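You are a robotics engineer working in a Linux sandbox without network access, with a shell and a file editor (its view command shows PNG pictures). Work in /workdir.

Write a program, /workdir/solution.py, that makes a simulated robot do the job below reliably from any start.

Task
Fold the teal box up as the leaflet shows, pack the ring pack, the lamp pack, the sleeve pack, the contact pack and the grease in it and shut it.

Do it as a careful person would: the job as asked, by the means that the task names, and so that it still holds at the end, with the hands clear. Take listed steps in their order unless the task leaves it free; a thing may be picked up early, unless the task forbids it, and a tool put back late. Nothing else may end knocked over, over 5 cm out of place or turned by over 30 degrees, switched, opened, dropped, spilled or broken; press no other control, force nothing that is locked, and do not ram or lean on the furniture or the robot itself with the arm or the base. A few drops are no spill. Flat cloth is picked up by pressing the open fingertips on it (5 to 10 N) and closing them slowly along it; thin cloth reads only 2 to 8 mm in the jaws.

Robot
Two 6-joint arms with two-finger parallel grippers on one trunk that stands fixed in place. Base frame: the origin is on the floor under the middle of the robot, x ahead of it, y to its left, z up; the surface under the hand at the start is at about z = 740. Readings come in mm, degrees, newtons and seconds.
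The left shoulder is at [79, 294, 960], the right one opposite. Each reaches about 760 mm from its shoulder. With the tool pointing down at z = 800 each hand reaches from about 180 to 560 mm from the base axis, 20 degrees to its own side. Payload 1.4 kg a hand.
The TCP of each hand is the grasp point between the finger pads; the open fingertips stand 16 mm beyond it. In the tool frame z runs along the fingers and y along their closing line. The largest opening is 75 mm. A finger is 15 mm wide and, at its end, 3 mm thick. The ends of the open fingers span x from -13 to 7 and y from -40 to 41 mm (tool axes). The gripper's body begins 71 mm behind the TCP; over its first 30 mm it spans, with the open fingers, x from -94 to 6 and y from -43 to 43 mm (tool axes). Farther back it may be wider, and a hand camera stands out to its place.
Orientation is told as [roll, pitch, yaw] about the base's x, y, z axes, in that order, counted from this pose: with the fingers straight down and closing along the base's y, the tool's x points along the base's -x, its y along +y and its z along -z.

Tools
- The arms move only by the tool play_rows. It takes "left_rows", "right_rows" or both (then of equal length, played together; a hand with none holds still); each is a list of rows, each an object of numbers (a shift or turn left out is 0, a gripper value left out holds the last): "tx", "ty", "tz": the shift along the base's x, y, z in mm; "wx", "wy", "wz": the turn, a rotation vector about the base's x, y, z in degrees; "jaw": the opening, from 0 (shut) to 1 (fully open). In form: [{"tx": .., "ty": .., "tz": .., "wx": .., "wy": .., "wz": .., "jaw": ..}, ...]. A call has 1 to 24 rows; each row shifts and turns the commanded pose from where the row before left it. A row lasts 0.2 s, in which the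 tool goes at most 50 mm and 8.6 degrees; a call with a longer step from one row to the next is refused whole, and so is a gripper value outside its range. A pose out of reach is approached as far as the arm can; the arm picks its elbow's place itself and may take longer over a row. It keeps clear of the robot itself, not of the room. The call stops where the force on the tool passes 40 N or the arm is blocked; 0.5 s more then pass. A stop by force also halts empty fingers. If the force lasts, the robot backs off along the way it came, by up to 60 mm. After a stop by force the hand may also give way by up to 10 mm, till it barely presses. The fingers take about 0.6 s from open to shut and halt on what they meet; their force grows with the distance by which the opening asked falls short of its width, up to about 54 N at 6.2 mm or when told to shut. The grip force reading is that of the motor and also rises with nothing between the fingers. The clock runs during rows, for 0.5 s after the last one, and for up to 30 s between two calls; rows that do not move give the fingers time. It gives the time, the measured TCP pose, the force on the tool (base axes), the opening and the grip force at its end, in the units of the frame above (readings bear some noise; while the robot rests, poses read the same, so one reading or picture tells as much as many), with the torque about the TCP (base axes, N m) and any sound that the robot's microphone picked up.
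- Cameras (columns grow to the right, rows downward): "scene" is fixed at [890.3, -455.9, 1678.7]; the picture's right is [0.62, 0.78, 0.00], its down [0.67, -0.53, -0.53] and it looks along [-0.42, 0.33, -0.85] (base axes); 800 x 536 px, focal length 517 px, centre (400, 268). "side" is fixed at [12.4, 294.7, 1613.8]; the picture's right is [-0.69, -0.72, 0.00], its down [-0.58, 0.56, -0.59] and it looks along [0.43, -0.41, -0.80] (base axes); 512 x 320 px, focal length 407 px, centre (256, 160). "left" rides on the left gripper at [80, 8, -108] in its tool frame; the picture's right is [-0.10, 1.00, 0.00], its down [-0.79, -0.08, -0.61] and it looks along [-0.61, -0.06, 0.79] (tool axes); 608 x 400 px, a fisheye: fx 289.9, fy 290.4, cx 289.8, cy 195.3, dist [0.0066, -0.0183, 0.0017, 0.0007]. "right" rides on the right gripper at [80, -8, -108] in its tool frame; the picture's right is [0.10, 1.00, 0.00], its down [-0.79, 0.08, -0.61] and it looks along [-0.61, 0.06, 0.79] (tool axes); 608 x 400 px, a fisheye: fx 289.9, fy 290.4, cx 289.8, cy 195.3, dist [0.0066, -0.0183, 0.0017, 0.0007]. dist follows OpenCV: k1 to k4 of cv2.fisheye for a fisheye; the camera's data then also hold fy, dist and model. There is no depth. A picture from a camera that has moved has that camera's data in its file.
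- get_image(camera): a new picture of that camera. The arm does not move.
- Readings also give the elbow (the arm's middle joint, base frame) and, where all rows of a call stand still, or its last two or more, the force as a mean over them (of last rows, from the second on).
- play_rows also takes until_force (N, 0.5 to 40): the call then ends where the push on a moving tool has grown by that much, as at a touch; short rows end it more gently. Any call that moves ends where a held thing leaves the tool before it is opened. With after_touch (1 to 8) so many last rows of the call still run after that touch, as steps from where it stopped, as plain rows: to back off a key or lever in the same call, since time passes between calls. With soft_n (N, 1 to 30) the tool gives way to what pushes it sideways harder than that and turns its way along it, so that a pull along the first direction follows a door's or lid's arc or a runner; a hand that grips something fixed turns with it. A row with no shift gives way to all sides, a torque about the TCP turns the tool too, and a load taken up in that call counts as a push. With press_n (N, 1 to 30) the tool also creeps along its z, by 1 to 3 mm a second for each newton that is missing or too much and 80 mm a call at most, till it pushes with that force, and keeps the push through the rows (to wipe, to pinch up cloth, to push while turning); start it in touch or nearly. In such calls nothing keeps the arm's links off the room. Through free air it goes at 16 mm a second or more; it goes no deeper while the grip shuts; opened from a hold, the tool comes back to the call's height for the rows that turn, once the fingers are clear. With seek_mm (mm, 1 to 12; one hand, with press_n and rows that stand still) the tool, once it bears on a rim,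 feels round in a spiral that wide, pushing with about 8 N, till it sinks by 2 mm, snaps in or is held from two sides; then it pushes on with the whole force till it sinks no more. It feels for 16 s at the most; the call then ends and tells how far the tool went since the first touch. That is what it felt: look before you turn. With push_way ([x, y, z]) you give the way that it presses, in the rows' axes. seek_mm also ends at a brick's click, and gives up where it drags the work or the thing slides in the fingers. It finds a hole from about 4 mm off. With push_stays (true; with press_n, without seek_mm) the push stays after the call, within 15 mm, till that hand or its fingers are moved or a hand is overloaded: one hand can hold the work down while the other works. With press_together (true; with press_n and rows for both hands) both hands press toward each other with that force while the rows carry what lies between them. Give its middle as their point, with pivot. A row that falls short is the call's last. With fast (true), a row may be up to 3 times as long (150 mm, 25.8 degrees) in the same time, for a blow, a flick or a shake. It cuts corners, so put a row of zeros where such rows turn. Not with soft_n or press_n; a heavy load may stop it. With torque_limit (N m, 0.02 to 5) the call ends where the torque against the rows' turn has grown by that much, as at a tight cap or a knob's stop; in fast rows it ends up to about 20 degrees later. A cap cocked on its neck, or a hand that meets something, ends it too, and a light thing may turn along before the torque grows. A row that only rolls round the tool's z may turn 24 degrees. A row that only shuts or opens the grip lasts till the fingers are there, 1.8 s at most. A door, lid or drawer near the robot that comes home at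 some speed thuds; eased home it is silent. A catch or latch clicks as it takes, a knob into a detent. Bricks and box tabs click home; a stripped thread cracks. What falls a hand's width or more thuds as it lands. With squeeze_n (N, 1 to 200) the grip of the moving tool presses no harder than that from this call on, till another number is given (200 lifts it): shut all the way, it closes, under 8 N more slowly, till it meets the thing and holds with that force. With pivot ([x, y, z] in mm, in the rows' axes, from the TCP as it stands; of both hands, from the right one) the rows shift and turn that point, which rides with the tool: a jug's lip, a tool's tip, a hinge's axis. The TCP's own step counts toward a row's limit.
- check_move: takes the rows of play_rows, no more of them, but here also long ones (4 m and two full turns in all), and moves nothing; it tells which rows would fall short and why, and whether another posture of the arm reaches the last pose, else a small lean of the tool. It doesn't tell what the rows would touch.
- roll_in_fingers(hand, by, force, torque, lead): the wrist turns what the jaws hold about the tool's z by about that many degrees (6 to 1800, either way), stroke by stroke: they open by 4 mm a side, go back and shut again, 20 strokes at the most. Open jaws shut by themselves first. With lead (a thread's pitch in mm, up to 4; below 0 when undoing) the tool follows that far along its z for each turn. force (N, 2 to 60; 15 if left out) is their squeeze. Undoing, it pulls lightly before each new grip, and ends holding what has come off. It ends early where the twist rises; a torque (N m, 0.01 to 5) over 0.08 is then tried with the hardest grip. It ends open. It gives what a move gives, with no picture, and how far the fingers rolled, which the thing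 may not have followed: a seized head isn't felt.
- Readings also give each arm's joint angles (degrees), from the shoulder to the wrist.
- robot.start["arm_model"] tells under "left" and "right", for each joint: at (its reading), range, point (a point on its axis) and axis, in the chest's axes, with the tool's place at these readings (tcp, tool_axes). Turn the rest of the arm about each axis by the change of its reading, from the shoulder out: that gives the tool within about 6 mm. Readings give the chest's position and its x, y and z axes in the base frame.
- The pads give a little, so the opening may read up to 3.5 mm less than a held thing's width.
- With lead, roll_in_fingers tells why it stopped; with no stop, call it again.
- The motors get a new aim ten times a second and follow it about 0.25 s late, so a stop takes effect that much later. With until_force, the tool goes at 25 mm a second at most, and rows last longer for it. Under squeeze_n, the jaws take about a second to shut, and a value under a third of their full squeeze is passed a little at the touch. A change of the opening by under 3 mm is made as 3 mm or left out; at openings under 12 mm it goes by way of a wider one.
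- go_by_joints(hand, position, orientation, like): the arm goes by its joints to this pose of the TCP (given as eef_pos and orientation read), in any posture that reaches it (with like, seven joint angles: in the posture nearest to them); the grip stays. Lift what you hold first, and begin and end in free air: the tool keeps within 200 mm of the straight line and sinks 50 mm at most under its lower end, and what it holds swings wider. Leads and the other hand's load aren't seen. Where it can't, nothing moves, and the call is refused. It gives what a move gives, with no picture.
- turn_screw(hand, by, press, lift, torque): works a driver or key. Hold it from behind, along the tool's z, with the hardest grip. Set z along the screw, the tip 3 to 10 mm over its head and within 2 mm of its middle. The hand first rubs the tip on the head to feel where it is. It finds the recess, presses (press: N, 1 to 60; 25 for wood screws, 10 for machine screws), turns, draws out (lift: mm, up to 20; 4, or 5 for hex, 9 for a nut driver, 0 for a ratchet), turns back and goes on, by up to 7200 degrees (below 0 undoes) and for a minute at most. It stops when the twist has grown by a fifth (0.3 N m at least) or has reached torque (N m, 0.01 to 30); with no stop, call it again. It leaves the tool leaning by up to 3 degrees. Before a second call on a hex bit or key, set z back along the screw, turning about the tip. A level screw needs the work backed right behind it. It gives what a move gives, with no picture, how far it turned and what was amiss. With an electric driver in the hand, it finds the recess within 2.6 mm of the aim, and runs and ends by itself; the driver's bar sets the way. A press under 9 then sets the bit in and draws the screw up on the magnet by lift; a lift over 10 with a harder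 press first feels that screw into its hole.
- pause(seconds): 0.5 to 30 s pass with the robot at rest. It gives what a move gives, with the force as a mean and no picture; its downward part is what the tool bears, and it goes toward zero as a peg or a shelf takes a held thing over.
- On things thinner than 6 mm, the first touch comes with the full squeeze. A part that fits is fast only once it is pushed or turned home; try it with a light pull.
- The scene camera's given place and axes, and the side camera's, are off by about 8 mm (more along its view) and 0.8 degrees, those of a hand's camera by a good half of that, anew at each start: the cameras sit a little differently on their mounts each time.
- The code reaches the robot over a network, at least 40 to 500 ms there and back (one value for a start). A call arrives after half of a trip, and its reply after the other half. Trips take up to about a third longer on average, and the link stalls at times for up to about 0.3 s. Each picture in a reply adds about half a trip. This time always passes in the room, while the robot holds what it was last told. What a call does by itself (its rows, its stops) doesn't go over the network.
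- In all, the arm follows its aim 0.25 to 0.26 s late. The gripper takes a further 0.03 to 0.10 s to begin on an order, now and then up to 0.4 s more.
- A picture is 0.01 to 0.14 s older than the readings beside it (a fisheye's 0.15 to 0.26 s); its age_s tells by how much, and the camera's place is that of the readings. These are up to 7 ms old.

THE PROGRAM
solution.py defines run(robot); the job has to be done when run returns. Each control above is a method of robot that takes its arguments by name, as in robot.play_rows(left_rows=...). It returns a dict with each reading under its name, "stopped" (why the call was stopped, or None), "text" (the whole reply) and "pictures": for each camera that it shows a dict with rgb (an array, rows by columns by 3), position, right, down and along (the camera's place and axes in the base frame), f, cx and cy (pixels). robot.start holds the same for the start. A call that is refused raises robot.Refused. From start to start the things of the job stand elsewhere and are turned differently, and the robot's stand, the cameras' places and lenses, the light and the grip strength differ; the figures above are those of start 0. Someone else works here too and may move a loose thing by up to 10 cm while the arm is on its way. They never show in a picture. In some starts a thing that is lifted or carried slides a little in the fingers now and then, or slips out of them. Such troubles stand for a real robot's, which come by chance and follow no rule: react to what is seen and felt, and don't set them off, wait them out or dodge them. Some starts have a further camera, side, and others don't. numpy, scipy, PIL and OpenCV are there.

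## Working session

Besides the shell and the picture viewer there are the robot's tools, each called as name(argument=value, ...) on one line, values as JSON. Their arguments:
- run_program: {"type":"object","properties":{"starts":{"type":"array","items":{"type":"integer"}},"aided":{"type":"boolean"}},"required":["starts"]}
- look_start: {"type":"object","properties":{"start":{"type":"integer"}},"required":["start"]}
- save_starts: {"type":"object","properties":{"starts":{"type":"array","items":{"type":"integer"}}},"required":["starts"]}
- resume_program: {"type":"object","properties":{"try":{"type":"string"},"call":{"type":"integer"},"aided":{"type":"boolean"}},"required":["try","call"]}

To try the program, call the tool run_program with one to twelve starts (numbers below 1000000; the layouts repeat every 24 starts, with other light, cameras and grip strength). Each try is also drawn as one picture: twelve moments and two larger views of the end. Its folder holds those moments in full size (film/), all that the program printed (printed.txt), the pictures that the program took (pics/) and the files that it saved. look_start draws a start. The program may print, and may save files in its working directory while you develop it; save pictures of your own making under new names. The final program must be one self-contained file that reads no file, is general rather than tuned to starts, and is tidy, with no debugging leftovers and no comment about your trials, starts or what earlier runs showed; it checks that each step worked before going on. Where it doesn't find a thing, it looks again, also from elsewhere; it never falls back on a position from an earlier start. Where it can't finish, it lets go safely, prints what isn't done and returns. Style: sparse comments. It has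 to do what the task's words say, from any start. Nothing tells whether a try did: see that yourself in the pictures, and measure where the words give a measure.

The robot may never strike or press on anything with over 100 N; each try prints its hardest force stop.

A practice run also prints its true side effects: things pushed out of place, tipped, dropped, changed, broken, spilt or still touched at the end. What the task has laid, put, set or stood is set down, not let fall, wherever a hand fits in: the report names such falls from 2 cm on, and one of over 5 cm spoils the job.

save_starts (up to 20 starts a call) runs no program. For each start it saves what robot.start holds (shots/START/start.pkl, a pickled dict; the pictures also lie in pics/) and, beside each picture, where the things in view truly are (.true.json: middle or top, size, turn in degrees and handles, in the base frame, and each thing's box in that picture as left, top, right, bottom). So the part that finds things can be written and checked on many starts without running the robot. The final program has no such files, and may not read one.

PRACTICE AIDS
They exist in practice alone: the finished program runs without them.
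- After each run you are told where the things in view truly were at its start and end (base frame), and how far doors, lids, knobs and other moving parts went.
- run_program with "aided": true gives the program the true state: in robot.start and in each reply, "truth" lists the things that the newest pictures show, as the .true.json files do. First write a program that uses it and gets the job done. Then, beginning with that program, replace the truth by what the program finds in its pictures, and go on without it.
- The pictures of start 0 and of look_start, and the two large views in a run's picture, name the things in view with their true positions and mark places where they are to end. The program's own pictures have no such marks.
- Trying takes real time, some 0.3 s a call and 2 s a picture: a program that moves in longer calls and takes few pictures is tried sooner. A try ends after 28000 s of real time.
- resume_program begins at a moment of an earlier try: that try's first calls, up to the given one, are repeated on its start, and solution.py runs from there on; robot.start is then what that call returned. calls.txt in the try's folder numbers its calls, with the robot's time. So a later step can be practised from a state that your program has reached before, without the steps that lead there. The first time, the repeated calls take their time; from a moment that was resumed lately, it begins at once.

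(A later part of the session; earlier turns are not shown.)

```bash
cd /workdir; cat src/d_hands.py src/e_goods.py
```

```text
# ---------------------------------------------------------------- small moves

HULL = np.array([(x, y, -71) for x in (-94, 6) for y in (-43, 43)] + [(102, y, z) for y in (-26, 26) for z in (-90, -130)])


def finger(side, jaw):
    return TIP + Y * side * jaw / 2


def astride(out, body, roll, pitch):
    """Jaws closing along bearing `out`; roll lifts the outer finger, pitch leans along the crease."""
    return turn(heading(out - 90), roll) @ tool(out + body, pitch, out + 90)


def landing(p):
    return [Way(p + Z * 14), Way(p + Z * 7), Way(p + Z), Way(p - Z * 4)]


def backed(way, mm, jaw):
    return Way(way.point - way.R[:, 2] * mm, way.R, jaw, at=way.at)


class Hands(Eyes):
    def __init__(self, robot):
        super().__init__(robot)
        self.holding = {}

    def radial(self, h, p):
        d = (self.world(p) - self.arms[h].base) @ self.axes
        return bearing(d), np.hypot(d[0], d[1])

    def lean(self, h, p):
        a, r = self.radial(h, p)
        return tool(a, np.clip((r - 350) / 6.5, -8, 42), a)

    def ease(self, h, *ways):
        """Room of the waypoints to the joints' limits and to the table; more than 9 is no better."""
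        arm, room = self.arms[h], 9
        for way in ways:
            R, p = self.axes @ way.R, self.world(way.point)
            aim = arm.fk(arm.command(p, R, way.at, None if way.force is None else self.axes @ way.force))
            tcp = p - R @ way.at
            room = min(room, arm.ik(*aim)[1], arm.ik(tcp, R)[1] - 3, (HULL @ R[2]).min() + tcp[2] - TABLE - 12)
        return room

    def easiest(self, h, ways, cost, *choices):
        """Of all combinations of the choices, the one whose waypoints are reached best for its cost."""
        best = -np.inf, None
        for option in sorted(itertools.product(*choices), key=lambda o: cost(*o)):
            if 9 - cost(*option) > best[0]:
                best = max(best, (self.ease(h, *ways(*option)) - cost(*option), option), key=lambda b: b[0])
        return best[1]

    def placed(self, p, R, jaw=None):
        """A waypoint given in the robot's frame."""
        return Way(self.local(p), self.axes.T @ R, jaw, at=TIP)

    def offset(self, x, y, yaw):
        return self.local(vec(x, y, TABLE)), wrap(yaw - self.state[BOX][2])

    def opening(self, h):
        return self.read[h + "_opening"]

    def shut_jaws(self, h, force=200):
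        self.go(**{h: [Way(jaw=0)] * 4}, squeeze_n=force)
        self.arms[h].lag = np.zeros(6)
        return self.opening(h)

    def pinch(self, h, what):
        if self.shut_jaws(h) < 1.2:
            raise Trouble("missed the " + what)

    def hold(self, h, p, press, R=None):
        """Presses the box to the table with the shut fingertips."""
        if self.holding.get(h) != tuple(p):
            self.rise(h)
            self.fly(**{h: [Way(p + Z * 95, self.lean(h, p) if R is None else R, 0, at=TIP)]})
            self.go(**{h: landing(p) + [Way(p, force=-Z * press)]}, step=20)
            self.holding[h] = tuple(p)

    def rise(self, *hands):
        ways = {h: [Way(), Way(self.tip(h) * [1, 1, 0] + Z * 110, at=TIP)] for h in hands if self.tip(h)[2] < 80}
        for h in hands:
            self.holding.pop(h, None)
        if ways:
            self.go(**ways, step=35)

    def park(self, *hands):
        self.rise(*hands)
        self.fly(**{h: [self.placed(vec(330, -300 * self.arms[h].sign, 930), tool(20 * self.arms[h].sign))] for h in hands})

    def urge(self, h, way, u, extra=0, within=2.5, most=35):
        """Aims beyond the waypoint, along u, till the soft arm has got there."""
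        for _ in range(4):
            self.go(**{h: [Way(way.point + u * extra, way.R, way.jaw, way.force, way.at)]}, step=10)
            short = (way.point - self.tip(h, self.want[h].at)) @ u
            if short < within or extra == most:
                break
            extra = min(extra + short * 1.1, most)
        return extra

    def above(self, h, p):
        """Waypoints to a pose from which the hand's camera looks down on p."""
        a = self.radial(h, p)[0]

        def ways(tilt, near):
            return [Way(p + heading(a) * (near - 21 - 3.6 * tilt) + Z * 175, tool(a, tilt, a), at=TIP)]

        return ways(*self.easiest(h, ways, lambda tilt, near: abs(tilt - 14) / 8 + abs(near) / 15,
                                  (-6, 4, 14, 24, 34), (-40, 0, 40, 80))) + [Way()] * 2

    def look(self, h, x=0, y=0, moved=3):
        """Finds the box anew from above one of its points; if that fails, from round about."""
        self.unsure(moved)
        self.rise(h)
        for attempt, (dx, dy) in enumerate(((0, 0), (-40, 30), (40, 60))):
            self.fly(**{h: self.above(h, vec(x + dx, y - dy * self.arms[h].sign, 0))})
            if self.fit(self.view(h), rough=moved > 15 or attempt > 0):
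                return
            self.unsure(30)
        raise Trouble("lost sight of the box")

    def measure(self, h, name, guess, doubt, x, y, moved=3):
        self.expect(name, guess, doubt)
        self.look(h, x, y, moved)
        return self.angles[name]
# ---------------------------------------------------------------- the goods

CELL = 5
GRID = np.stack(np.meshgrid(np.arange(120, 800, CELL), np.arange(-650, 560, CELL), TABLE, indexing="ij"), -1)[:, :, 0]
SKIN = np.array([*HULL, (-92, -45, -52), (-92, 45, -52), (-45, -45, -31), (-45, 45, -31), (60, 0, -90), (-44, 0, -71),
                 *((x, y, z) for x, y in ((-13, 0), (-44, 31), (-44, -31)) for z in (-130, -200))]) - TIP
BENCH = (436, -200, 190)   # where the blank is folded: x, y, yaw
CREASING = (440, -40, 188)  # where the back ears and the wings are creased
PACKING = (397, -27, 207)  # where the tray is packed and shut
NEEDED = [(BENCH, -210, -225, 170, 360), (BENCH, -150, -260, 110, 0), (BENCH, -80, -330, 40, 0),
          ((460, -43, 141), -110, -105, 125, 0), (PACKING, -110, -130, 110, 0)]


def cells(P):
    return (P[..., 1::-1] - GRID[0, 0, 1::-1]) / CELL


def oblong(place, x0, y0, x1, y1):
    return np.array([(x, y, 0) for x in (x0, x1) for y in (y0, y1)]) @ turn(Z, place[2]).T + (*place[:2], TABLE)


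def region(*corners):
    mask = np.zeros(GRID.shape[:2], np.uint8)
    cv2.fillConvexPoly(mask, cv2.convexHull(np.round(cells(np.concatenate(corners))).astype(np.int32)), 1)
    return mask > 0


def clearance(mask):
    return ndimage.distance_transform_edt(~mask) * CELL


class Goods(Hands):
    """Knows where the goods lie and where the table is bare; the left hand carries them."""

    def survey(self):
        self.goods, self.packed = {}, set()
        pictures = self.robot.start["pictures"]
        views = [View(pictures[h], h, self.arms[h]) for h in HANDS]
        self.discover_blank(itertools.chain((View(pictures[k]) for k in ("scene", "side") if k in pictures), views[::-1]))
        x, y = self.state[BOX][:2]
        left, right = np.clip(y + 330, 90, 220), np.clip(y - 100, -420, -260)
        for (lx, lz, lR), (rx, rz, rR) in (
                ((330, 940, tool(-15, -6)), (x - 170, 930, tool(0))),
                ((400, 900, tool(-80, 12, -70)), (x - 60, 960, tool(85, 10))),
                ((420, 960, tool(0, 14)), (x - 120, 900, tool(-70, 15, 20))),
                ((500, 930, tool(30, 30, -20)), (x - 40, 930, tool(10, 28, 20)))):
            self.fly(left=[self.placed(vec(lx, left, lz), lR, 75)] + [Way()] * 2,
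                     right=[self.placed(vec(max(rx, 330), right, rz), rR, 75)] + [Way()] * 2)
            for h in HANDS:
                views.append(self.view(h))
                self.fit(views[-1], rough=len(views) < 7)
        for view in views[:2]:
            self.fit(view, rough=True)
        for h in HANDS:
            self.sight_fingertips([view for view in views if view.hand == h])
        for name in GOODS:
            if not self.find(name, views):
                self.hunt(name)
        self.chart(views)
        self.park("right")

    def discover_blank(self, views):
        if any(self.discover(view) for view in views):
            return
        for y in (-200, -350):
            self.fly(right=[self.placed(vec(400, y, 990), tool(0, 10), 75), Way(), Way()])
            if self.discover(self.view("right")):
                return
        raise Trouble("the flat box was not found")

    def find(self, name, views, z=TABLE, worst=4.5):
        found = [(misfit + np.linalg.norm(pose[0] - (x, y, z)) / 150, x, y, yaw)
                 for view in views for pose in [self.camera(view)] for misfit, x, y, yaw in view.spot(name, pose, z)
                 if misfit < worst and 170 < x < 770 and -450 < y < 480]
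        if found:
            self.goods[name] = vec(*min(found)[1:])
        return bool(found)

    def hunt(self, name):
        self.rise("left")
        places = [self.goods[name][:2]] if name in self.goods else []
        for worst in (4.5, 9):
            for x, y in places + [(400, 150), (580, 100), (400, -40), (560, 280)]:
                self.fly(left=[Way(jaw=75)] + self.above("left", self.local(vec(x, y, TABLE))))
                if self.find(name, [self.view("left")], worst=worst):
                    return
        raise Trouble(f"the {name} was not found")

    def corners(self, name, margin=0):
        x, y = vec(*GOODS[name][:2]) / 2 + margin
        return oblong(self.goods[name], -x, -y, x, y)

    def footprint(self, name):
        return region(self.corners(name))

    def chart(self, views):
        """Where the table is bare, where something tall stands, and where its near edge runs."""
        bare, thing = np.zeros((2, *GRID.shape[:2]), bool)
        for view in views:
            pose = self.camera(view)
            uv = view.project(GRID, pose)
            near = view.inside(uv) & (np.linalg.norm(GRID - pose[0], axis=-1) < 560)
            grain = cv2.blur(abs(cv2.Laplacian(cv2.GaussianBlur(view.val, (0, 0), 1), -1)), (5, 5))
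            plain = view.ground & (grain < .012 * view.light) & (abs(view.sat - np.median(view.sat[view.ground])) < .09)
            bare |= near & (sample(plain * 1.0, uv) > .5)
            vivid = cv2.dilate(((view.sat > .45) & (view.val > .35 * view.light) & ~view.teal).astype(np.uint8), None)
            for name in GOODS:
                foot = self.corners(name, 8)
                hull = cv2.convexHull(view.project(np.r_[foot, foot + Z * 26], pose).astype(np.int32))
                cv2.fillConvexPoly(vivid, hull, 0)
            thing |= near & (sample(vivid * 1.0, uv) > .3)
        known = clearance(np.any([self.footprint(name) for name in GOODS], 0)) < 30
        known |= clearance(region(self.folded(np.r_[self.state, np.zeros(9 + len(NAMES))])[0])) < 15
        ys = np.arange(-350, 250, 5.0)

        def step(slope, x0):
            inner, outer = (sample(bare * 1.0, cells(np.c_[x0 + slope * ys + d, ys])) for d in (10, -3))
            return (inner - outer).sum()

        self.edge = max(itertools.product(np.arange(-.4, .41, .02), range(160, 350, 2)), key=lambda line: step(*line))
        depth = GRID[..., 0] - np.polyval(self.edge, GRID[..., 1])
        self.bare = ndimage.binary_closing(bare | known) & ~thing & (depth > 0)
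        solid = ndimage.binary_opening(~bare & ~known & (depth > 60), np.ones((7, 7)))
        self.tall = clearance(solid) < 15

    def relief(self, without):
        others = [self.footprint(name) for name in GOODS if name != without and name not in self.packed]
        low = clearance(np.any(others, 0)) < 10 if others else 0
        tray = region(oblong(self.state[BOX], -110, -95, 110, 95)) * (self.angles["front"] > 45)
        return np.maximum(np.maximum(self.tall * 105.0, tray * 60.0), low * 24.0)

    def grip_room(self, relief, x, y, body, pitch):
        p, R = vec(x, y, TABLE + 7), tool(body, pitch, body)
        skin = SKIN @ R.T + p
        over = (skin[:, 2] - TABLE - sample(relief, cells(skin))).min()
        return min(max(over, -9) / 3 + 3, self.ease("left", self.placed(p, R), self.placed(p + Z * 75, R)))

    def grips(self, name, pitches):
        """For each lean of the hand, the best (room, bearing of its body) to take the thing across its width."""
        relief, (x, y, yaw) = self.relief(name), self.goods[name]
        bodies = ([(0, a) for a in range(-120, 121, 20)] if name == "grease" else
                  [(abs(skew) / 5, wrap(yaw + end + skew)) for end in (0, 180) for skew in (0, 13, -13, 26, -26)])
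        return {pitch: max((self.grip_room(relief, x, y, body, pitch) - cost, body) for cost, body in bodies) for pitch in pitches}

    def fetch(self, name):
        """Draws a thing that lies out of reach nearer, under the fingertips."""
        height, (x, y, _) = GOODS[name][2], self.goods[name]
        p = self.local(vec(x, y, TABLE + height))
        a = self.radial("left", p)[0]
        p, q = p - heading(a) * 3, p - heading(a) * 85

        def ways(body, tilt):
            return [Way(point, tool(a + body, tilt, a), 0, at=TIP) for point in (p + Z * 45, p, q)]

        self.fly(left=ways(*self.easiest("left", ways, lambda body, tilt: tilt / 8, (90, -90), range(32, 63, 5)))[:1])
        pull = -heading(a) * 3 - Z * 6
        self.go(left=landing(p) + [Way(p, force=-Z * 6), Way(p, force=pull), Way(q, force=pull), Way(force=-Z * 6),
                                   Way(q + Z * 10), Way(q + Z * 90)], step=14)
        self.goods[name][:2] = self.world(q)[:2]
        self.hunt(name)

    def take_up(self, name, pitches):
        """Grips the thing and gives the hand's lean and turn. None where it can't be had with such a lean."""
        width = GOODS[name][1]
        for _ in range(7):
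            room, pitch, body = max((min(room, 6) - abs(pitch - 14) / 10, pitch, body)
                                    for pitch, (room, body) in self.grips(name, pitches).items())
            if room < -2.5:
                return None
            was, R = self.goods[name], tool(body, pitch, body)
            p = vec(*was[:2], TABLE)
            self.fly(left=[self.placed(p + Z * 90, R, 75)])
            self.go(left=[self.placed(p + Z * 60, R), self.placed(p + Z * 38, R), Way(), Way()], step=25)
            if not self.find(name, [self.view("left")]):
                self.hunt(name)
                continue
            now = self.goods[name]
            if np.linalg.norm((now - was)[:2]) > 14 or (name != "grease" and abs(wrap(2 * (now - was)[2])) > 24):
                self.rise("left")
                continue
            p = vec(*now[:2], TABLE)
            self.go(left=[self.placed(p + Z * 30, R)])
            self.trim("left")
            self.go(left=[self.placed(p + Z * 16, R), self.placed(p + Z * 7, R), Way()], step=12)
            if abs(self.shut_jaws("left", 20) - width + 1) < 5:
                return pitch, body
            self.go(left=[Way(jaw=75)] * 3 + [self.placed(p + Z * 90, R)], squeeze_n=200)
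            self.hunt(name)
        raise Trouble(f"the {name} could not be picked up")

    def carry_to(self, name, p, R, over):
        """Takes what the hand holds to p on the table or in the box, `over` mm above them, and lets it go there."""
        width, grip = GOODS[name][1], self.tip("left")
        try:
            self.go(left=[Way(grip + Z * (over + 8))], step=25, carrying=True)
            p = p + Z * grip[2]
            self.fly(left=[self.placed(p + Z * (over + 4), R)], carrying=True)
            self.go(left=[self.placed(p + Z * 26, R)], step=20, carrying=True)
            self.trim("left")
            self.go(left=[self.placed(p + Z * 8, R), self.placed(p - Z * 2, R), Way()], step=12, carrying=True)
        except Trouble:
            if self.opening("left") > width - 9:
                raise
        held = self.opening("left") > width - 9
        here = self.tip("left")
        self.go(left=[Way(jaw=width + 9 if held else None)] * 3 + [Way(here + Z * 25), Way(here + Z * 95)], step=25, squeeze_n=200)
        self.goods[name] = vec(*self.world(here)[:2], bearing(R[:, 1]) + 90)
        return held

    def spot_for(self, name, taken, pitch):
        """A bare place out of the way, and the hand's turn and lean there."""
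        others = np.any([self.footprint(other) for other in GOODS if other != name], 0)
        free = np.minimum(np.minimum(clearance(~self.bare | others), clearance(self.tall)), clearance(taken) + 14)
        reach = np.linalg.norm((GRID - self.arms["left"].base)[..., :2], axis=-1)
        way = np.linalg.norm(GRID[..., :2] - self.goods[name][:2], axis=-1)
        merit = np.minimum(free, 58) - np.maximum(reach - 545, 0) / 3 - way / 60 - 99 * (free < 38)
        merit -= np.maximum(GRID[..., 1] - 200, 0) / 12
        relief, found = self.relief(name), []
        for _ in range(8):
            cell = np.unravel_index(np.argmax(merit), merit.shape)
            x, y, _ = GRID[cell]
            a = bearing(GRID[cell] - self.arms["left"].base)
            found += [(min(self.grip_room(relief, x, y, a + off, lean), 6) + merit[cell] / 3 - abs(off) / 30 - abs(lean - pitch) / 7
                       - max(lean - 28, 0) / 5, x, y, a + off, lean)
                      for off in (0, 35, -35, 70, -70) for lean in (pitch, pitch - 7, pitch + 7, pitch - 14, pitch + 14)]
            merit[np.linalg.norm(GRID - GRID[cell], axis=-1) < 45] -= 99
        return max(found)[1:]

    def set_aside(self, name, taken):
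        for _ in range(4):
            if grip := self.take_up(name, range(-7, 43, 7)):
                x, y, body, pitch = self.spot_for(name, taken, grip[0])
                across = region(np.array([self.goods[name], (x, y, 0)]))
                over = 100 if (across & self.tall).any() else 34
                if self.carry_to(name, vec(x, y, TABLE), tool(body, pitch, body), over):
                    return
                self.hunt(name)
            else:
                self.fetch(name)
        raise Trouble(f"the {name} could not be put aside")

    def clear_bench(self):
        """Puts aside whatever lies where the blank will be slid and folded."""
        taken = np.any([region(oblong(*patch)) for patch in NEEDED], 0)
        for share in np.linspace(0, 1, 6):
            place = self.state[BOX] + share * np.r_[(BENCH - self.state[BOX])[:2], self.offset(*BENCH)[1]]
            taken |= region(oblong(place, -165, -155, 165, 300), oblong(place, -108, -212, 108, 360))
        for name in sorted(GOODS, key=lambda name: -self.goods[name][1]):
            if (self.footprint(name) & taken).any():
                self.set_aside(name, taken)

    def pack(self, name):
        for _ in range(5):
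            self.look("left", 0, -40)
            if not self.take_up(name, range(0, 36, 7)):
                self.set_aside(name, region(oblong(self.state[BOX], -125, -115, 125, 380)))
                continue
            slot = vec(*GOODS[name][4], CARD)

            def ways(pitch):
                return [Way(slot + Z * up, tool(90, pitch, 90), at=TIP) for up in (5, 80)]

            lean = np.degrees(np.arccos(-self.want["left"].R[2, 2]))
            pitch, = self.easiest("left", ways, lambda pitch: abs(pitch - lean) / 7, (7, 14, 21))
            self.carry_to(name, self.world(slot), self.axes @ tool(90, pitch, 90), 78)
            self.fly(left=[Way(jaw=75)] + self.above("left", slot))
            if not self.find(name, [self.view("left")], TABLE + CARD, 7):
                self.hunt(name)
            x, y, _ = self.local(vec(*self.goods[name][:2], TABLE))
            if abs(x) < 95 and abs(y) < 75:
                self.packed.add(name)
                return
        raise Trouble(f"the {name} could not be packed")
```

```bash
cd /workdir; cat src/f_fold.py | head -300
```

```text
# ---------------------------------------------------------------- folding

GRIP_X = 30   # where along the front wall the left hand works


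def ear_way(s, splay, ramp, side, ear, jaw=None):
    """The left hand on a front ear, with the blank's front end raised to a ramp."""
    T, S = turn(X, -ramp), turn(Y, -s * side) @ turn(X, -ear)
    p = vec(0, 139, 1.5) + T @ (vec(s * 101.5, -222, 0) + S @ vec(s * 33, -39, 0))
    return Way(p, T @ S @ turn(Z, -s * splay) @ np.array([-s * X, s * Z, Y]).T, jaw, at=TIP)


def side_way(angle, press=0):
    S = turn(Y, 90 - angle)
    return Way(vec(101.5, 35, 1.5) + S @ Z * 28, S @ astride(0, -90, 0, -20), force=-Z * press, at=TIP)


def rolling_way(front, inner, r, roll, pitch, jaw, push):
    """The left hand's inner finger on the inner wall, r from its crease."""
    def along(a):
        return turn(X, -a) @ -Y

    normal = along(front + inner + 90)
    p = vec(GRIP_X, -86.8, 1.5) + along(front) * 52.9 + along(front + min(inner, 90)) * 6.8 + along(front + inner) * r
    return Way(p - normal * 1.5, astride(270, -90, roll, pitch), jaw, normal * push, finger(-1, jaw))


def hooking_way(front, roll, pitch, jaw):
    """The left hand's outer finger under the front wall."""
    p = vec(GRIP_X, -86.8, 1.5) + turn(X, -front) @ vec(0, -38, -2)
    return Way(p, astride(270, -90, roll, pitch), jaw, turn(X, -front) @ Z * 2.5, finger(1, jaw))


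def wall_way(x, pitch, z=26):
    return Way(vec(x, -83.3, z), astride(270, -90, 0, pitch), at=TIP)


def tipped(way, roll, nose):
    """The waypoint, carried along as the tray is tipped on its side's edge and on its front edge."""
    T, O = turn(Y, roll) @ turn(X, nose), vec(103 * np.sign(roll), -88, 0)
    return Way(O + T @ (way.point - O), T @ way.R, way.jaw, way.force, way.at)


def lid_way(back, lid, tilt, along, x, off=5, force=None):
    """The right hand's fingertips on the lid's outside."""
    p = vec(0, 86.4, 1.5) + turn(X, back) @ Y * 52.8 + turn(X, back + lid) @ vec(x, along, -off)
    return Way(p, astride(np.interp(lid, (12, 54), (15, 55)), 90, -tilt, 0), force=force, at=TIP)


class Folder(Goods):
    # -------- the flat blank

    def purchase(self, h, spots, shift, spin):
        """Where a fingertip takes the blank, and the share of the way that it goes before it creeps off the card."""
        def rate(p):
            creep = (turn(Z, spin) @ p + shift - p)[:2] * .33 + 1e-6
            share = min(1, *((np.where(creep > 0, (86, 290), (-86, -186)) - p[:2]) / creep))
            return share - max(self.radial(h, p)[1] - 600, 0) / 60 - np.linalg.norm(p[:2] - spots[0]) / 500, share, p

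        return max((rate(vec(*spot, CARD)) for spot in spots), key=lambda rated: rated[0])[1:]

    def bring(self, x, y, yaw, slack=16):
        """Slides the blank under the fingertips of both hands."""
        for attempt in range(8):
            shift, spin = self.offset(x, y, yaw)
            if np.linalg.norm(shift) < slack + attempt and abs(spin) < (slack + attempt) / 3:
                return
            pull, twirl = shift * 1.3 + unit(shift) * 3, spin * 1.55 + np.sign(spin)
            takes = {"left": self.purchase("left", list(itertools.product((70, 35, 0, -35), (-170, -145, -120))), pull, twirl),
                     "right": self.purchase("right", list(itertools.product((-50, 0, 50), (130, 180, 230))), pull, twirl)}
            share = min(take[0] for take in takes.values())
            n = int((np.linalg.norm(pull) / 24 + abs(twirl) / 6) * share) + 2
            paths = {h: [turn(Z, twirl * k) @ p + pull * k for k in np.linspace(0, share, n + 1)] for h, (_, p) in takes.items()}
            self.rise(*HANDS)
            self.fly(**{h: [Way(P[0] + Z * 90, self.lean(h, P[0]), 0, at=TIP)] for h, P in paths.items()})
            self.go(**{h: landing(P[0]) + [Way(P[0], force=-Z * 9)]
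                       + [Way(b, self.lean(h, b), force=unit(b - a) * 5 - Z * 9) for a, b in zip(P, P[1:])]
                       + [Way(force=-Z * 9), Way(), Way(P[-1] + Z * 25), Way(P[-1] + Z * 100)] for h, P in paths.items()})
            self.put(*self.world(shift * share)[:2], self.state[BOX][2] + spin * share)
            self.look("right", 0, 160, 16 + np.linalg.norm(shift) / 6 + abs(spin) / 2)
            self.look("left", 0, -120, 0)
        raise Trouble("the blank could not be slid into place")

    def crack(self, s):
        """One fingertip holds the side down while the other takes its front ear up a little."""
        edge = vec(124 * s, -152.5, -1.5)

        def posture(body, roll, pitch, jaw, press, y):
            return Way(vec(edge[0], y, 0), astride(270, body, roll, pitch), None, -Z * press, finger(np.sign(body), jaw))

        body, low = self.easiest("right", lambda body, pitch: [posture(body, -8, pitch, 75, 0, -71), posture(body, 15, pitch, 70, 18, -58)],
                                 lambda body, pitch: abs(pitch) * .3 + (body > 0), (90, -90), range(-24, 25, 4))
        top, high = self.easiest("right", lambda top, pitch: [posture(body, top, pitch, 55, 11, -63)],
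                                 lambda top, pitch: abs(pitch - low) * .1 + (50 - top) * .4, (50, 42), range(-16, 17, 4))
        inner = np.sign(body)

        def way(roll, span, jaw, press):
            R = astride(270, body, roll, np.interp(roll, (15, top), (low, high)))
            return Way(pin, R, jaw, (Y * .1 - Z) * press, finger(inner, span))

        self.fly(right=[Way(edge + Z * 95, astride(270, body, -8, low), 75, at=finger(-inner, 75))])
        self.go(right=landing(edge) + [Way(edge + Y * k, force=Y * 2 - Z * 2.5) for k in (0, 6, 12)])
        self.urge("right", Way(edge + Y * 10, force=Y * 2 - Z * 2.5), Y, 9, 2, 30)
        pin = self.tip("right", finger(inner, 75)) * [1, 1, 0] + Z * 3
        self.go(right=[way(-4, 75, 75, 6), way(-4, 75, 75, 20)], step=25)
        self.go(right=[way(-4, 72, 0, 20)] * 5, squeeze_n=8)
        span, roll = self.opening("right"), -4
        if span > 45:
            with contextlib.suppress(Trouble):
                self.go(right=[way(roll := a, np.interp(a, (-4, top), (span, span - 14)), 0, np.interp(a, (15, top), (20, 11)))
                               for a in np.linspace(-4, top, 10)[1:]])
        self.go(right=[way(roll, w, 75, 3) for w in np.linspace(self.opening("right"), 75, 4)[1:]]
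                + [Way(pin + Z * 25), Way(pin + Z * 110, way(15, 0, 0, 0).R)], squeeze_n=200)
        self.measure("right", END[s] + " front ear", 15, 12, 90 * s, -70, 8)

    def twist(self, s):
        """The left hand takes the ear by its faces, lifts the blank's front end and turns the side up."""
        ear = END[s] + " front ear"
        place = max(BENCH[0], np.polyval(self.edge, -70) + 170) if s > 0 else BENCH[0], *BENCH[1:]
        self.bring(*place, 8)
        for _ in range(5):
            if self.angles[ear] < 12:
                self.bring(*place, 14)
                self.park("left")
                self.rise("right")
                self.crack(s)
        if self.angles[ear] < 8:
            raise Trouble(f"the {ear} stays flat")
        self.hold("right", vec(0, 200, 3), 24)
        self.look("left", 60 * s, -110)
        # Left bent inward, the ear would dig into the front wall when the side is laid over.
        flex = 125 if s > 0 else 20
        turns = [(22 * k, 0, 30 * (1 - k)) for k in (.3, .6, 1)] + [
            (22, a, min(abs(a - flex) * .8 - 22, 0)) for a in (*range(5, 126, 15), 125, 105, 85)]
        splay, = self.easiest("left", lambda splay: [ear_way(s, splay, *at) for at in [(0, 0, 30)] + turns[2::2] + turns[11:12]],
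                              lambda splay: abs(splay - 4) / 5, range(-8, 21, 4))
        grip = ear_way(s, splay, 0, 0, 30, 34)
        self.fly(left=[Way(grip.point + vec(0, -60, 60), grip.R, 34, at=TIP)])
        self.go(left=[Way(grip.point + vec(0, -58, 22)), Way(grip.point + vec(0, -42, 8))], step=12)
        self.trim("left")
        self.go(left=[Way(grip.point + vec(0, -30, 3)), grip], step=10)
        self.expect(ear, 10, 12)
        self.pinch("left", ear)
        self.go(left=[ear_way(s, splay, *at) for at in turns], step=30)
        rest = ear_way(s, splay, 22, 65, 0)
        self.go(left=[rest] + [Way(jaw=22)] * 3 + [backed(rest, 35, 22), Way(backed(rest, 35, 22).point + Z * 50)])
        self.expect(ear, 0, 12)
        self.measure("left", END[s] + " side", 60, 25, 60 * s, -60, 8)

    def lay(self, name, along, press, dwell):
        """The right hand lays a standing flap right over, so that it springs back to upright."""
        O, out = crease(name)
        O, e = O + Y * along, heading(out)
        start = O + e * 45 + Z * 30
        body, roll, pitch = self.easiest(
            "right", lambda *how: [Way(p, astride(out, *how), at=TIP) for p in (start, start + Z * 60, O - e * 50)],
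            lambda body, roll, pitch: (abs(roll + 10) + abs(pitch)) / 10, (90, -90), range(-30, 31, 10), range(-30, 31, 10))
        self.fly(right=[Way(start + Z * 65, astride(out, body, roll, pitch), 0, at=TIP)])
        self.go(right=[Way(start), Way(O + e * 15 + Z * 30)], step=15)
        extra = self.urge("right", Way(O - e * 15 + Z * 30, force=-e * 2.5 - Z), -e, 0, 3, 30)
        extra = self.urge("right", Way(O - e * 28 + Z * 21, force=-e * 3 - Z * 3), -e, extra, 3, 30)
        self.go(right=[Way(O - e * (29 + extra * k) + Z * z, force=-e * f - Z * 5) for z, k, f in ((15, .8, 2.2), (10, .6, 1.4), (6, .4, .7))]
                + [Way(force=-Z * press)] * dwell, step=6)
        self.go(right=[Way(O + e * x + Z * z) for x, z in ((-20, 25), (10, 38), (35, 50), (35, 100))], step=20)

    def set_side(self, s):
        self.bring(*BENCH)
        self.hold("left", vec(0, -170, 3), 24)
        self.look("right", 60 * s, 40)
        self.lay(END[s] + " side", 0, 10, 8)
        self.expect(END[s] + " front ear", 0, 10)
        self.measure("right", END[s] + " side", 80, 20, 60 * s, 40, 8)

    def sweep(self, h, s, t, first, last):
        """Shut fingertips, low on the ear, swing it round the side's end."""
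        O = vec(s * 101.5, t * 83, 16)

        def point(a, off):
            return O + turn(Z, s * t * a) @ vec(s * off, t * 39, 0)

        def slant(a, p):
            toward = 180 + t * 90 + s * t * np.interp(a, (0, 170), (-15, 25))
            return self.easiest(h, lambda body, tilt: [Way(p, tool(body, tilt, body), at=TIP)],
                                lambda body, tilt: abs(body - toward) * .12 + abs(tilt - 40) * .2,
                                range(110 + t * 90, 251 + t * 90, 10), (26, 33, 40, 46))

        start, ends = point(first, 34), (first, 90, last)
        slants = np.array([slant(first, start), slant(90, point(90, 5)), slant(last, point(last, 5))])
        ways = []
        for a in (*range(first, last - 5, 15), last):
            body, tilt = (np.interp(a, ends, column) for column in slants.T)
            ways.append(Way(point(a, 5), tool(body, tilt, body), force=unit(point(a, 0) - point(a, 5)) * np.interp(a, (130, 174), (1.5, 3))))
        self.fly(**{h: [Way(start + Z * 80, ways[0].R, 0, at=TIP)]})
        self.go(**{h: [Way(start + Z * 10), Way(start)] + ways + [Way(force=ways[-1].force)] * 4}, step=20)
        back = [Way(way.point, way.R) for way in ways[-2:0:-2]]
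        self.go(**{h: back + [Way(start, ways[0].R), Way(start + Z * 85)]}, step=25)

    def fold_ear(self, s, t):
        h = "right" if t > 0 else "left"
        self.bring(*BENCH)
        if t > 0:
            self.hold("left", vec(0, -170, 3), 24)
        else:
            self.hold("right", vec(0, 62, 3), 24, tool(200, 24, 235))
        name = END[s] + (" back ear" if t > 0 else " front ear")
        # Swept farther, the ear would push its side outward, and it would no longer spring against the front wall.
        self.sweep(h, s, t, 0, 126 if (s, t) == (1, -1) else 110)
        self.measure(h, name, 65, 30, 60 * s, 110 * t, 6)

    def roll_front(self):
        """The right hand keeps the near side upright while the left rolls the front wall over the ears."""
        self.bring(*BENCH)
        self.rise(*HANDS)
        self.look("right", 40, 40)
        front, hooked = self.angles["front"], self.angles["rim"] + self.angles["inner"] > 40
        grip, at = side_way(self.angles["near side"]), finger(1, 75 * hooked)
        self.fly(right=[backed(grip, 75, 45)], left=[Way(vec(GRIP_X, -250, 110), astride(270, -90, -56, 0), 75 * hooked, at=at)])
        self.go(right=[grip], left=[Way(vec(GRIP_X, -240, 45))], step=20)
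        self.pinch("right", "near side")
        if front < 25:
            O, T = vec(-60, 330, 0), rotvec(unit(vec(-1, -.3, 0)) * 4.5)
            self.go(right=[Way(O + T @ (grip.point - O), T @ grip.R)], step=8)
        y = -135 if hooked else -180
        self.go(left=[Way(vec(GRIP_X, y - 35, 12)), Way(vec(GRIP_X, y, 10))], step=15)
        self.go(right=[grip, side_way(self.angles["near side"], 16)], left=[Way(vec(GRIP_X, y + 2, 20))], step=8)
        for name, angle in (("front", 50), ("rim", 40), ("inner", 40)):
            self.expect(name, angle, 35)
        if hooked:
            first = [hooking_way(*row) for row in ((35, -56, 0, 75), (50, -54, -2, 75), (62, -48, -5, 75), (74, -42, -10, 75))]
            then = [hooking_way(*row) for row in ((84, -36, -16, 75), (92, -32, -22, 75), (92, -30, -24, 56), (92, -15, -24, 56))]
        else:
            first = [rolling_way(front, inner, 33, roll, pitch, 0, 1.5) for front, inner, roll, pitch in (
                (20, 8, -56, 0), (30, 8, -52, 0), (40, 8, -48, 0), (50, 10, -44, -2), (62, 12, -40, -5), (74, 14, -34, -8))]
            then = [rolling_way(*row) for row in (
                (87, 18, 36, -28, -11, 15, 2), (90, 32, 36, -24, -14, 30, 3), (90, 46, 38, -21, -16, 45, 3.5),
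                (90, 60, 40, -18, -20, 54, 4), (90, 75, 42, -15, -24, 56, 5))]
        self.go(left=first, step=15)
        self.go(right=[side_way(92, 16)] * 2, step=8)
        self.go(left=then, step=15)
        self.turn_inner_wall_down(90 if hooked else 74)
        self.go(right=[Way(), Way(), Way(jaw=35), Way(), Way(), Way(vec(101, 60, 115)), Way(vec(101, 170, 150))])

    def turn_inner_wall_down(self, inner):
        """Goes by how far the finger has sunk. Easing off frees an ear that has got under the wall."""
        def way(inner, push, r=42):
            return rolling_way(90, inner, r, np.interp(inner, (75, 140), (-15, -5)), -24, 15 + r * np.sin(np.radians(inner)), push)

        for push in range(5, 14):
            self.go(left=[way(inner + more, push) for more in (7, 14, 21, 28, 28)], step=10)
            sunk = 56 - self.tip("left", self.want["left"].at)[2]
            inner = 90 + np.degrees(np.arcsin(np.clip(sunk / 42, -.4, .9)))
            if inner > 110:
                break
            self.go(left=[way(inner - 15, 0), Way()], step=10)
        else:
            raise Trouble("the inner wall sticks")
        # Pressed close to the rim, it is the rim that takes the crease; its spring would else lift the tabs.
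        self.go(left=[way(105, 3), way(85, 0), way(80, 0, 28), way(70, 0, 13), way(70, 0, 13)], step=10)
        self.go(left=[way(95, push, 13) for push in (3, 6, 9, 12, 12, 12, 12, 12, 15, 15, 15, 15, 18, 18, 18, 18)], step=10)
        self.urge("left", Way(vec(GRIP_X, -78, 8), astride(270, -90, -4, -24), 34, -Z * 3, TIP), -Z, 0, 4, 25)
        self.go(left=[Way(vec(GRIP_X, -83, 8), jaw=0, force=-Z * 2)] * 5, squeeze_n=200)

    def lock_front(self):
        """Still pinching the double wall, the left hand leans along it till the gripper's rail presses the tabs home."""
        if self.angles["front"] > 80 and self.angles["rim"] + self.angles["inner"] > 160:
            self.take_wall()
        else:
            self.roll_front()
        if not 6 < self.opening("left") < 13:
            raise Trouble("the inner wall is not down")
        self.slide(self.grip(), 405, -85, 205)
        self.go(left=[Way(jaw=0)] * 2, squeeze_n=8)
        self.go(left=[wall_way(GRIP_X + 12 * k, -24 + 44 * k, 9 + 14 * k * k) for k in np.linspace(0, 1, 7)[1:]])
        for press in (18, 27, 35, 41):
            if self.clicks < 2:
                self.go(left=[Way(force=-Z * press, at=vec(-88, 0, -72))] * 5, step=8)
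        self.go(left=[Way(force=self.axes.T @ self.want["left"].force)] * 24)
        self.go(left=[Way(at=TIP), Way()] + [Way(jaw=75)] * 4 + [Way(vec(GRIP_X, -83, 110))], step=15, squeeze_n=200)
        self.holding.clear()
        for name, angle in (("front", 90), ("rim", 80), ("inner", 100), *((f"{end} {part}", 90) for end in END.values() for part in ("side", "front ear"))):
            self.expect(name, angle, 2 if self.clicks else 35)
        self.look("left", 0, -60, 12)

    # -------- the tray

    def take_wall(self):
        """The left hand grips the front wall, unless it does already."""
        if self.holding.get("left") != "wall":
            self.look("left", 0, -60)
            grip = wall_way(*self.easiest("left", lambda *how: [wall_way(*how), backed(wall_way(*how), 75, 44)],
                                          lambda x, pitch: abs(x - 25) / 10 + abs(pitch + 12) / 4, (25, 45), (-12, -20, -27)))
            self.fly(left=[backed(grip, 80, 44)])
            self.go(left=[grip], step=20)
            self.pinch("left", "front wall")
            self.holding["left"] = "wall"
        return self.grip()

    def grip(self):
        return Way(self.local(self.want["left"].point), self.axes.T @ self.want["left"].R, at=TIP)
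```

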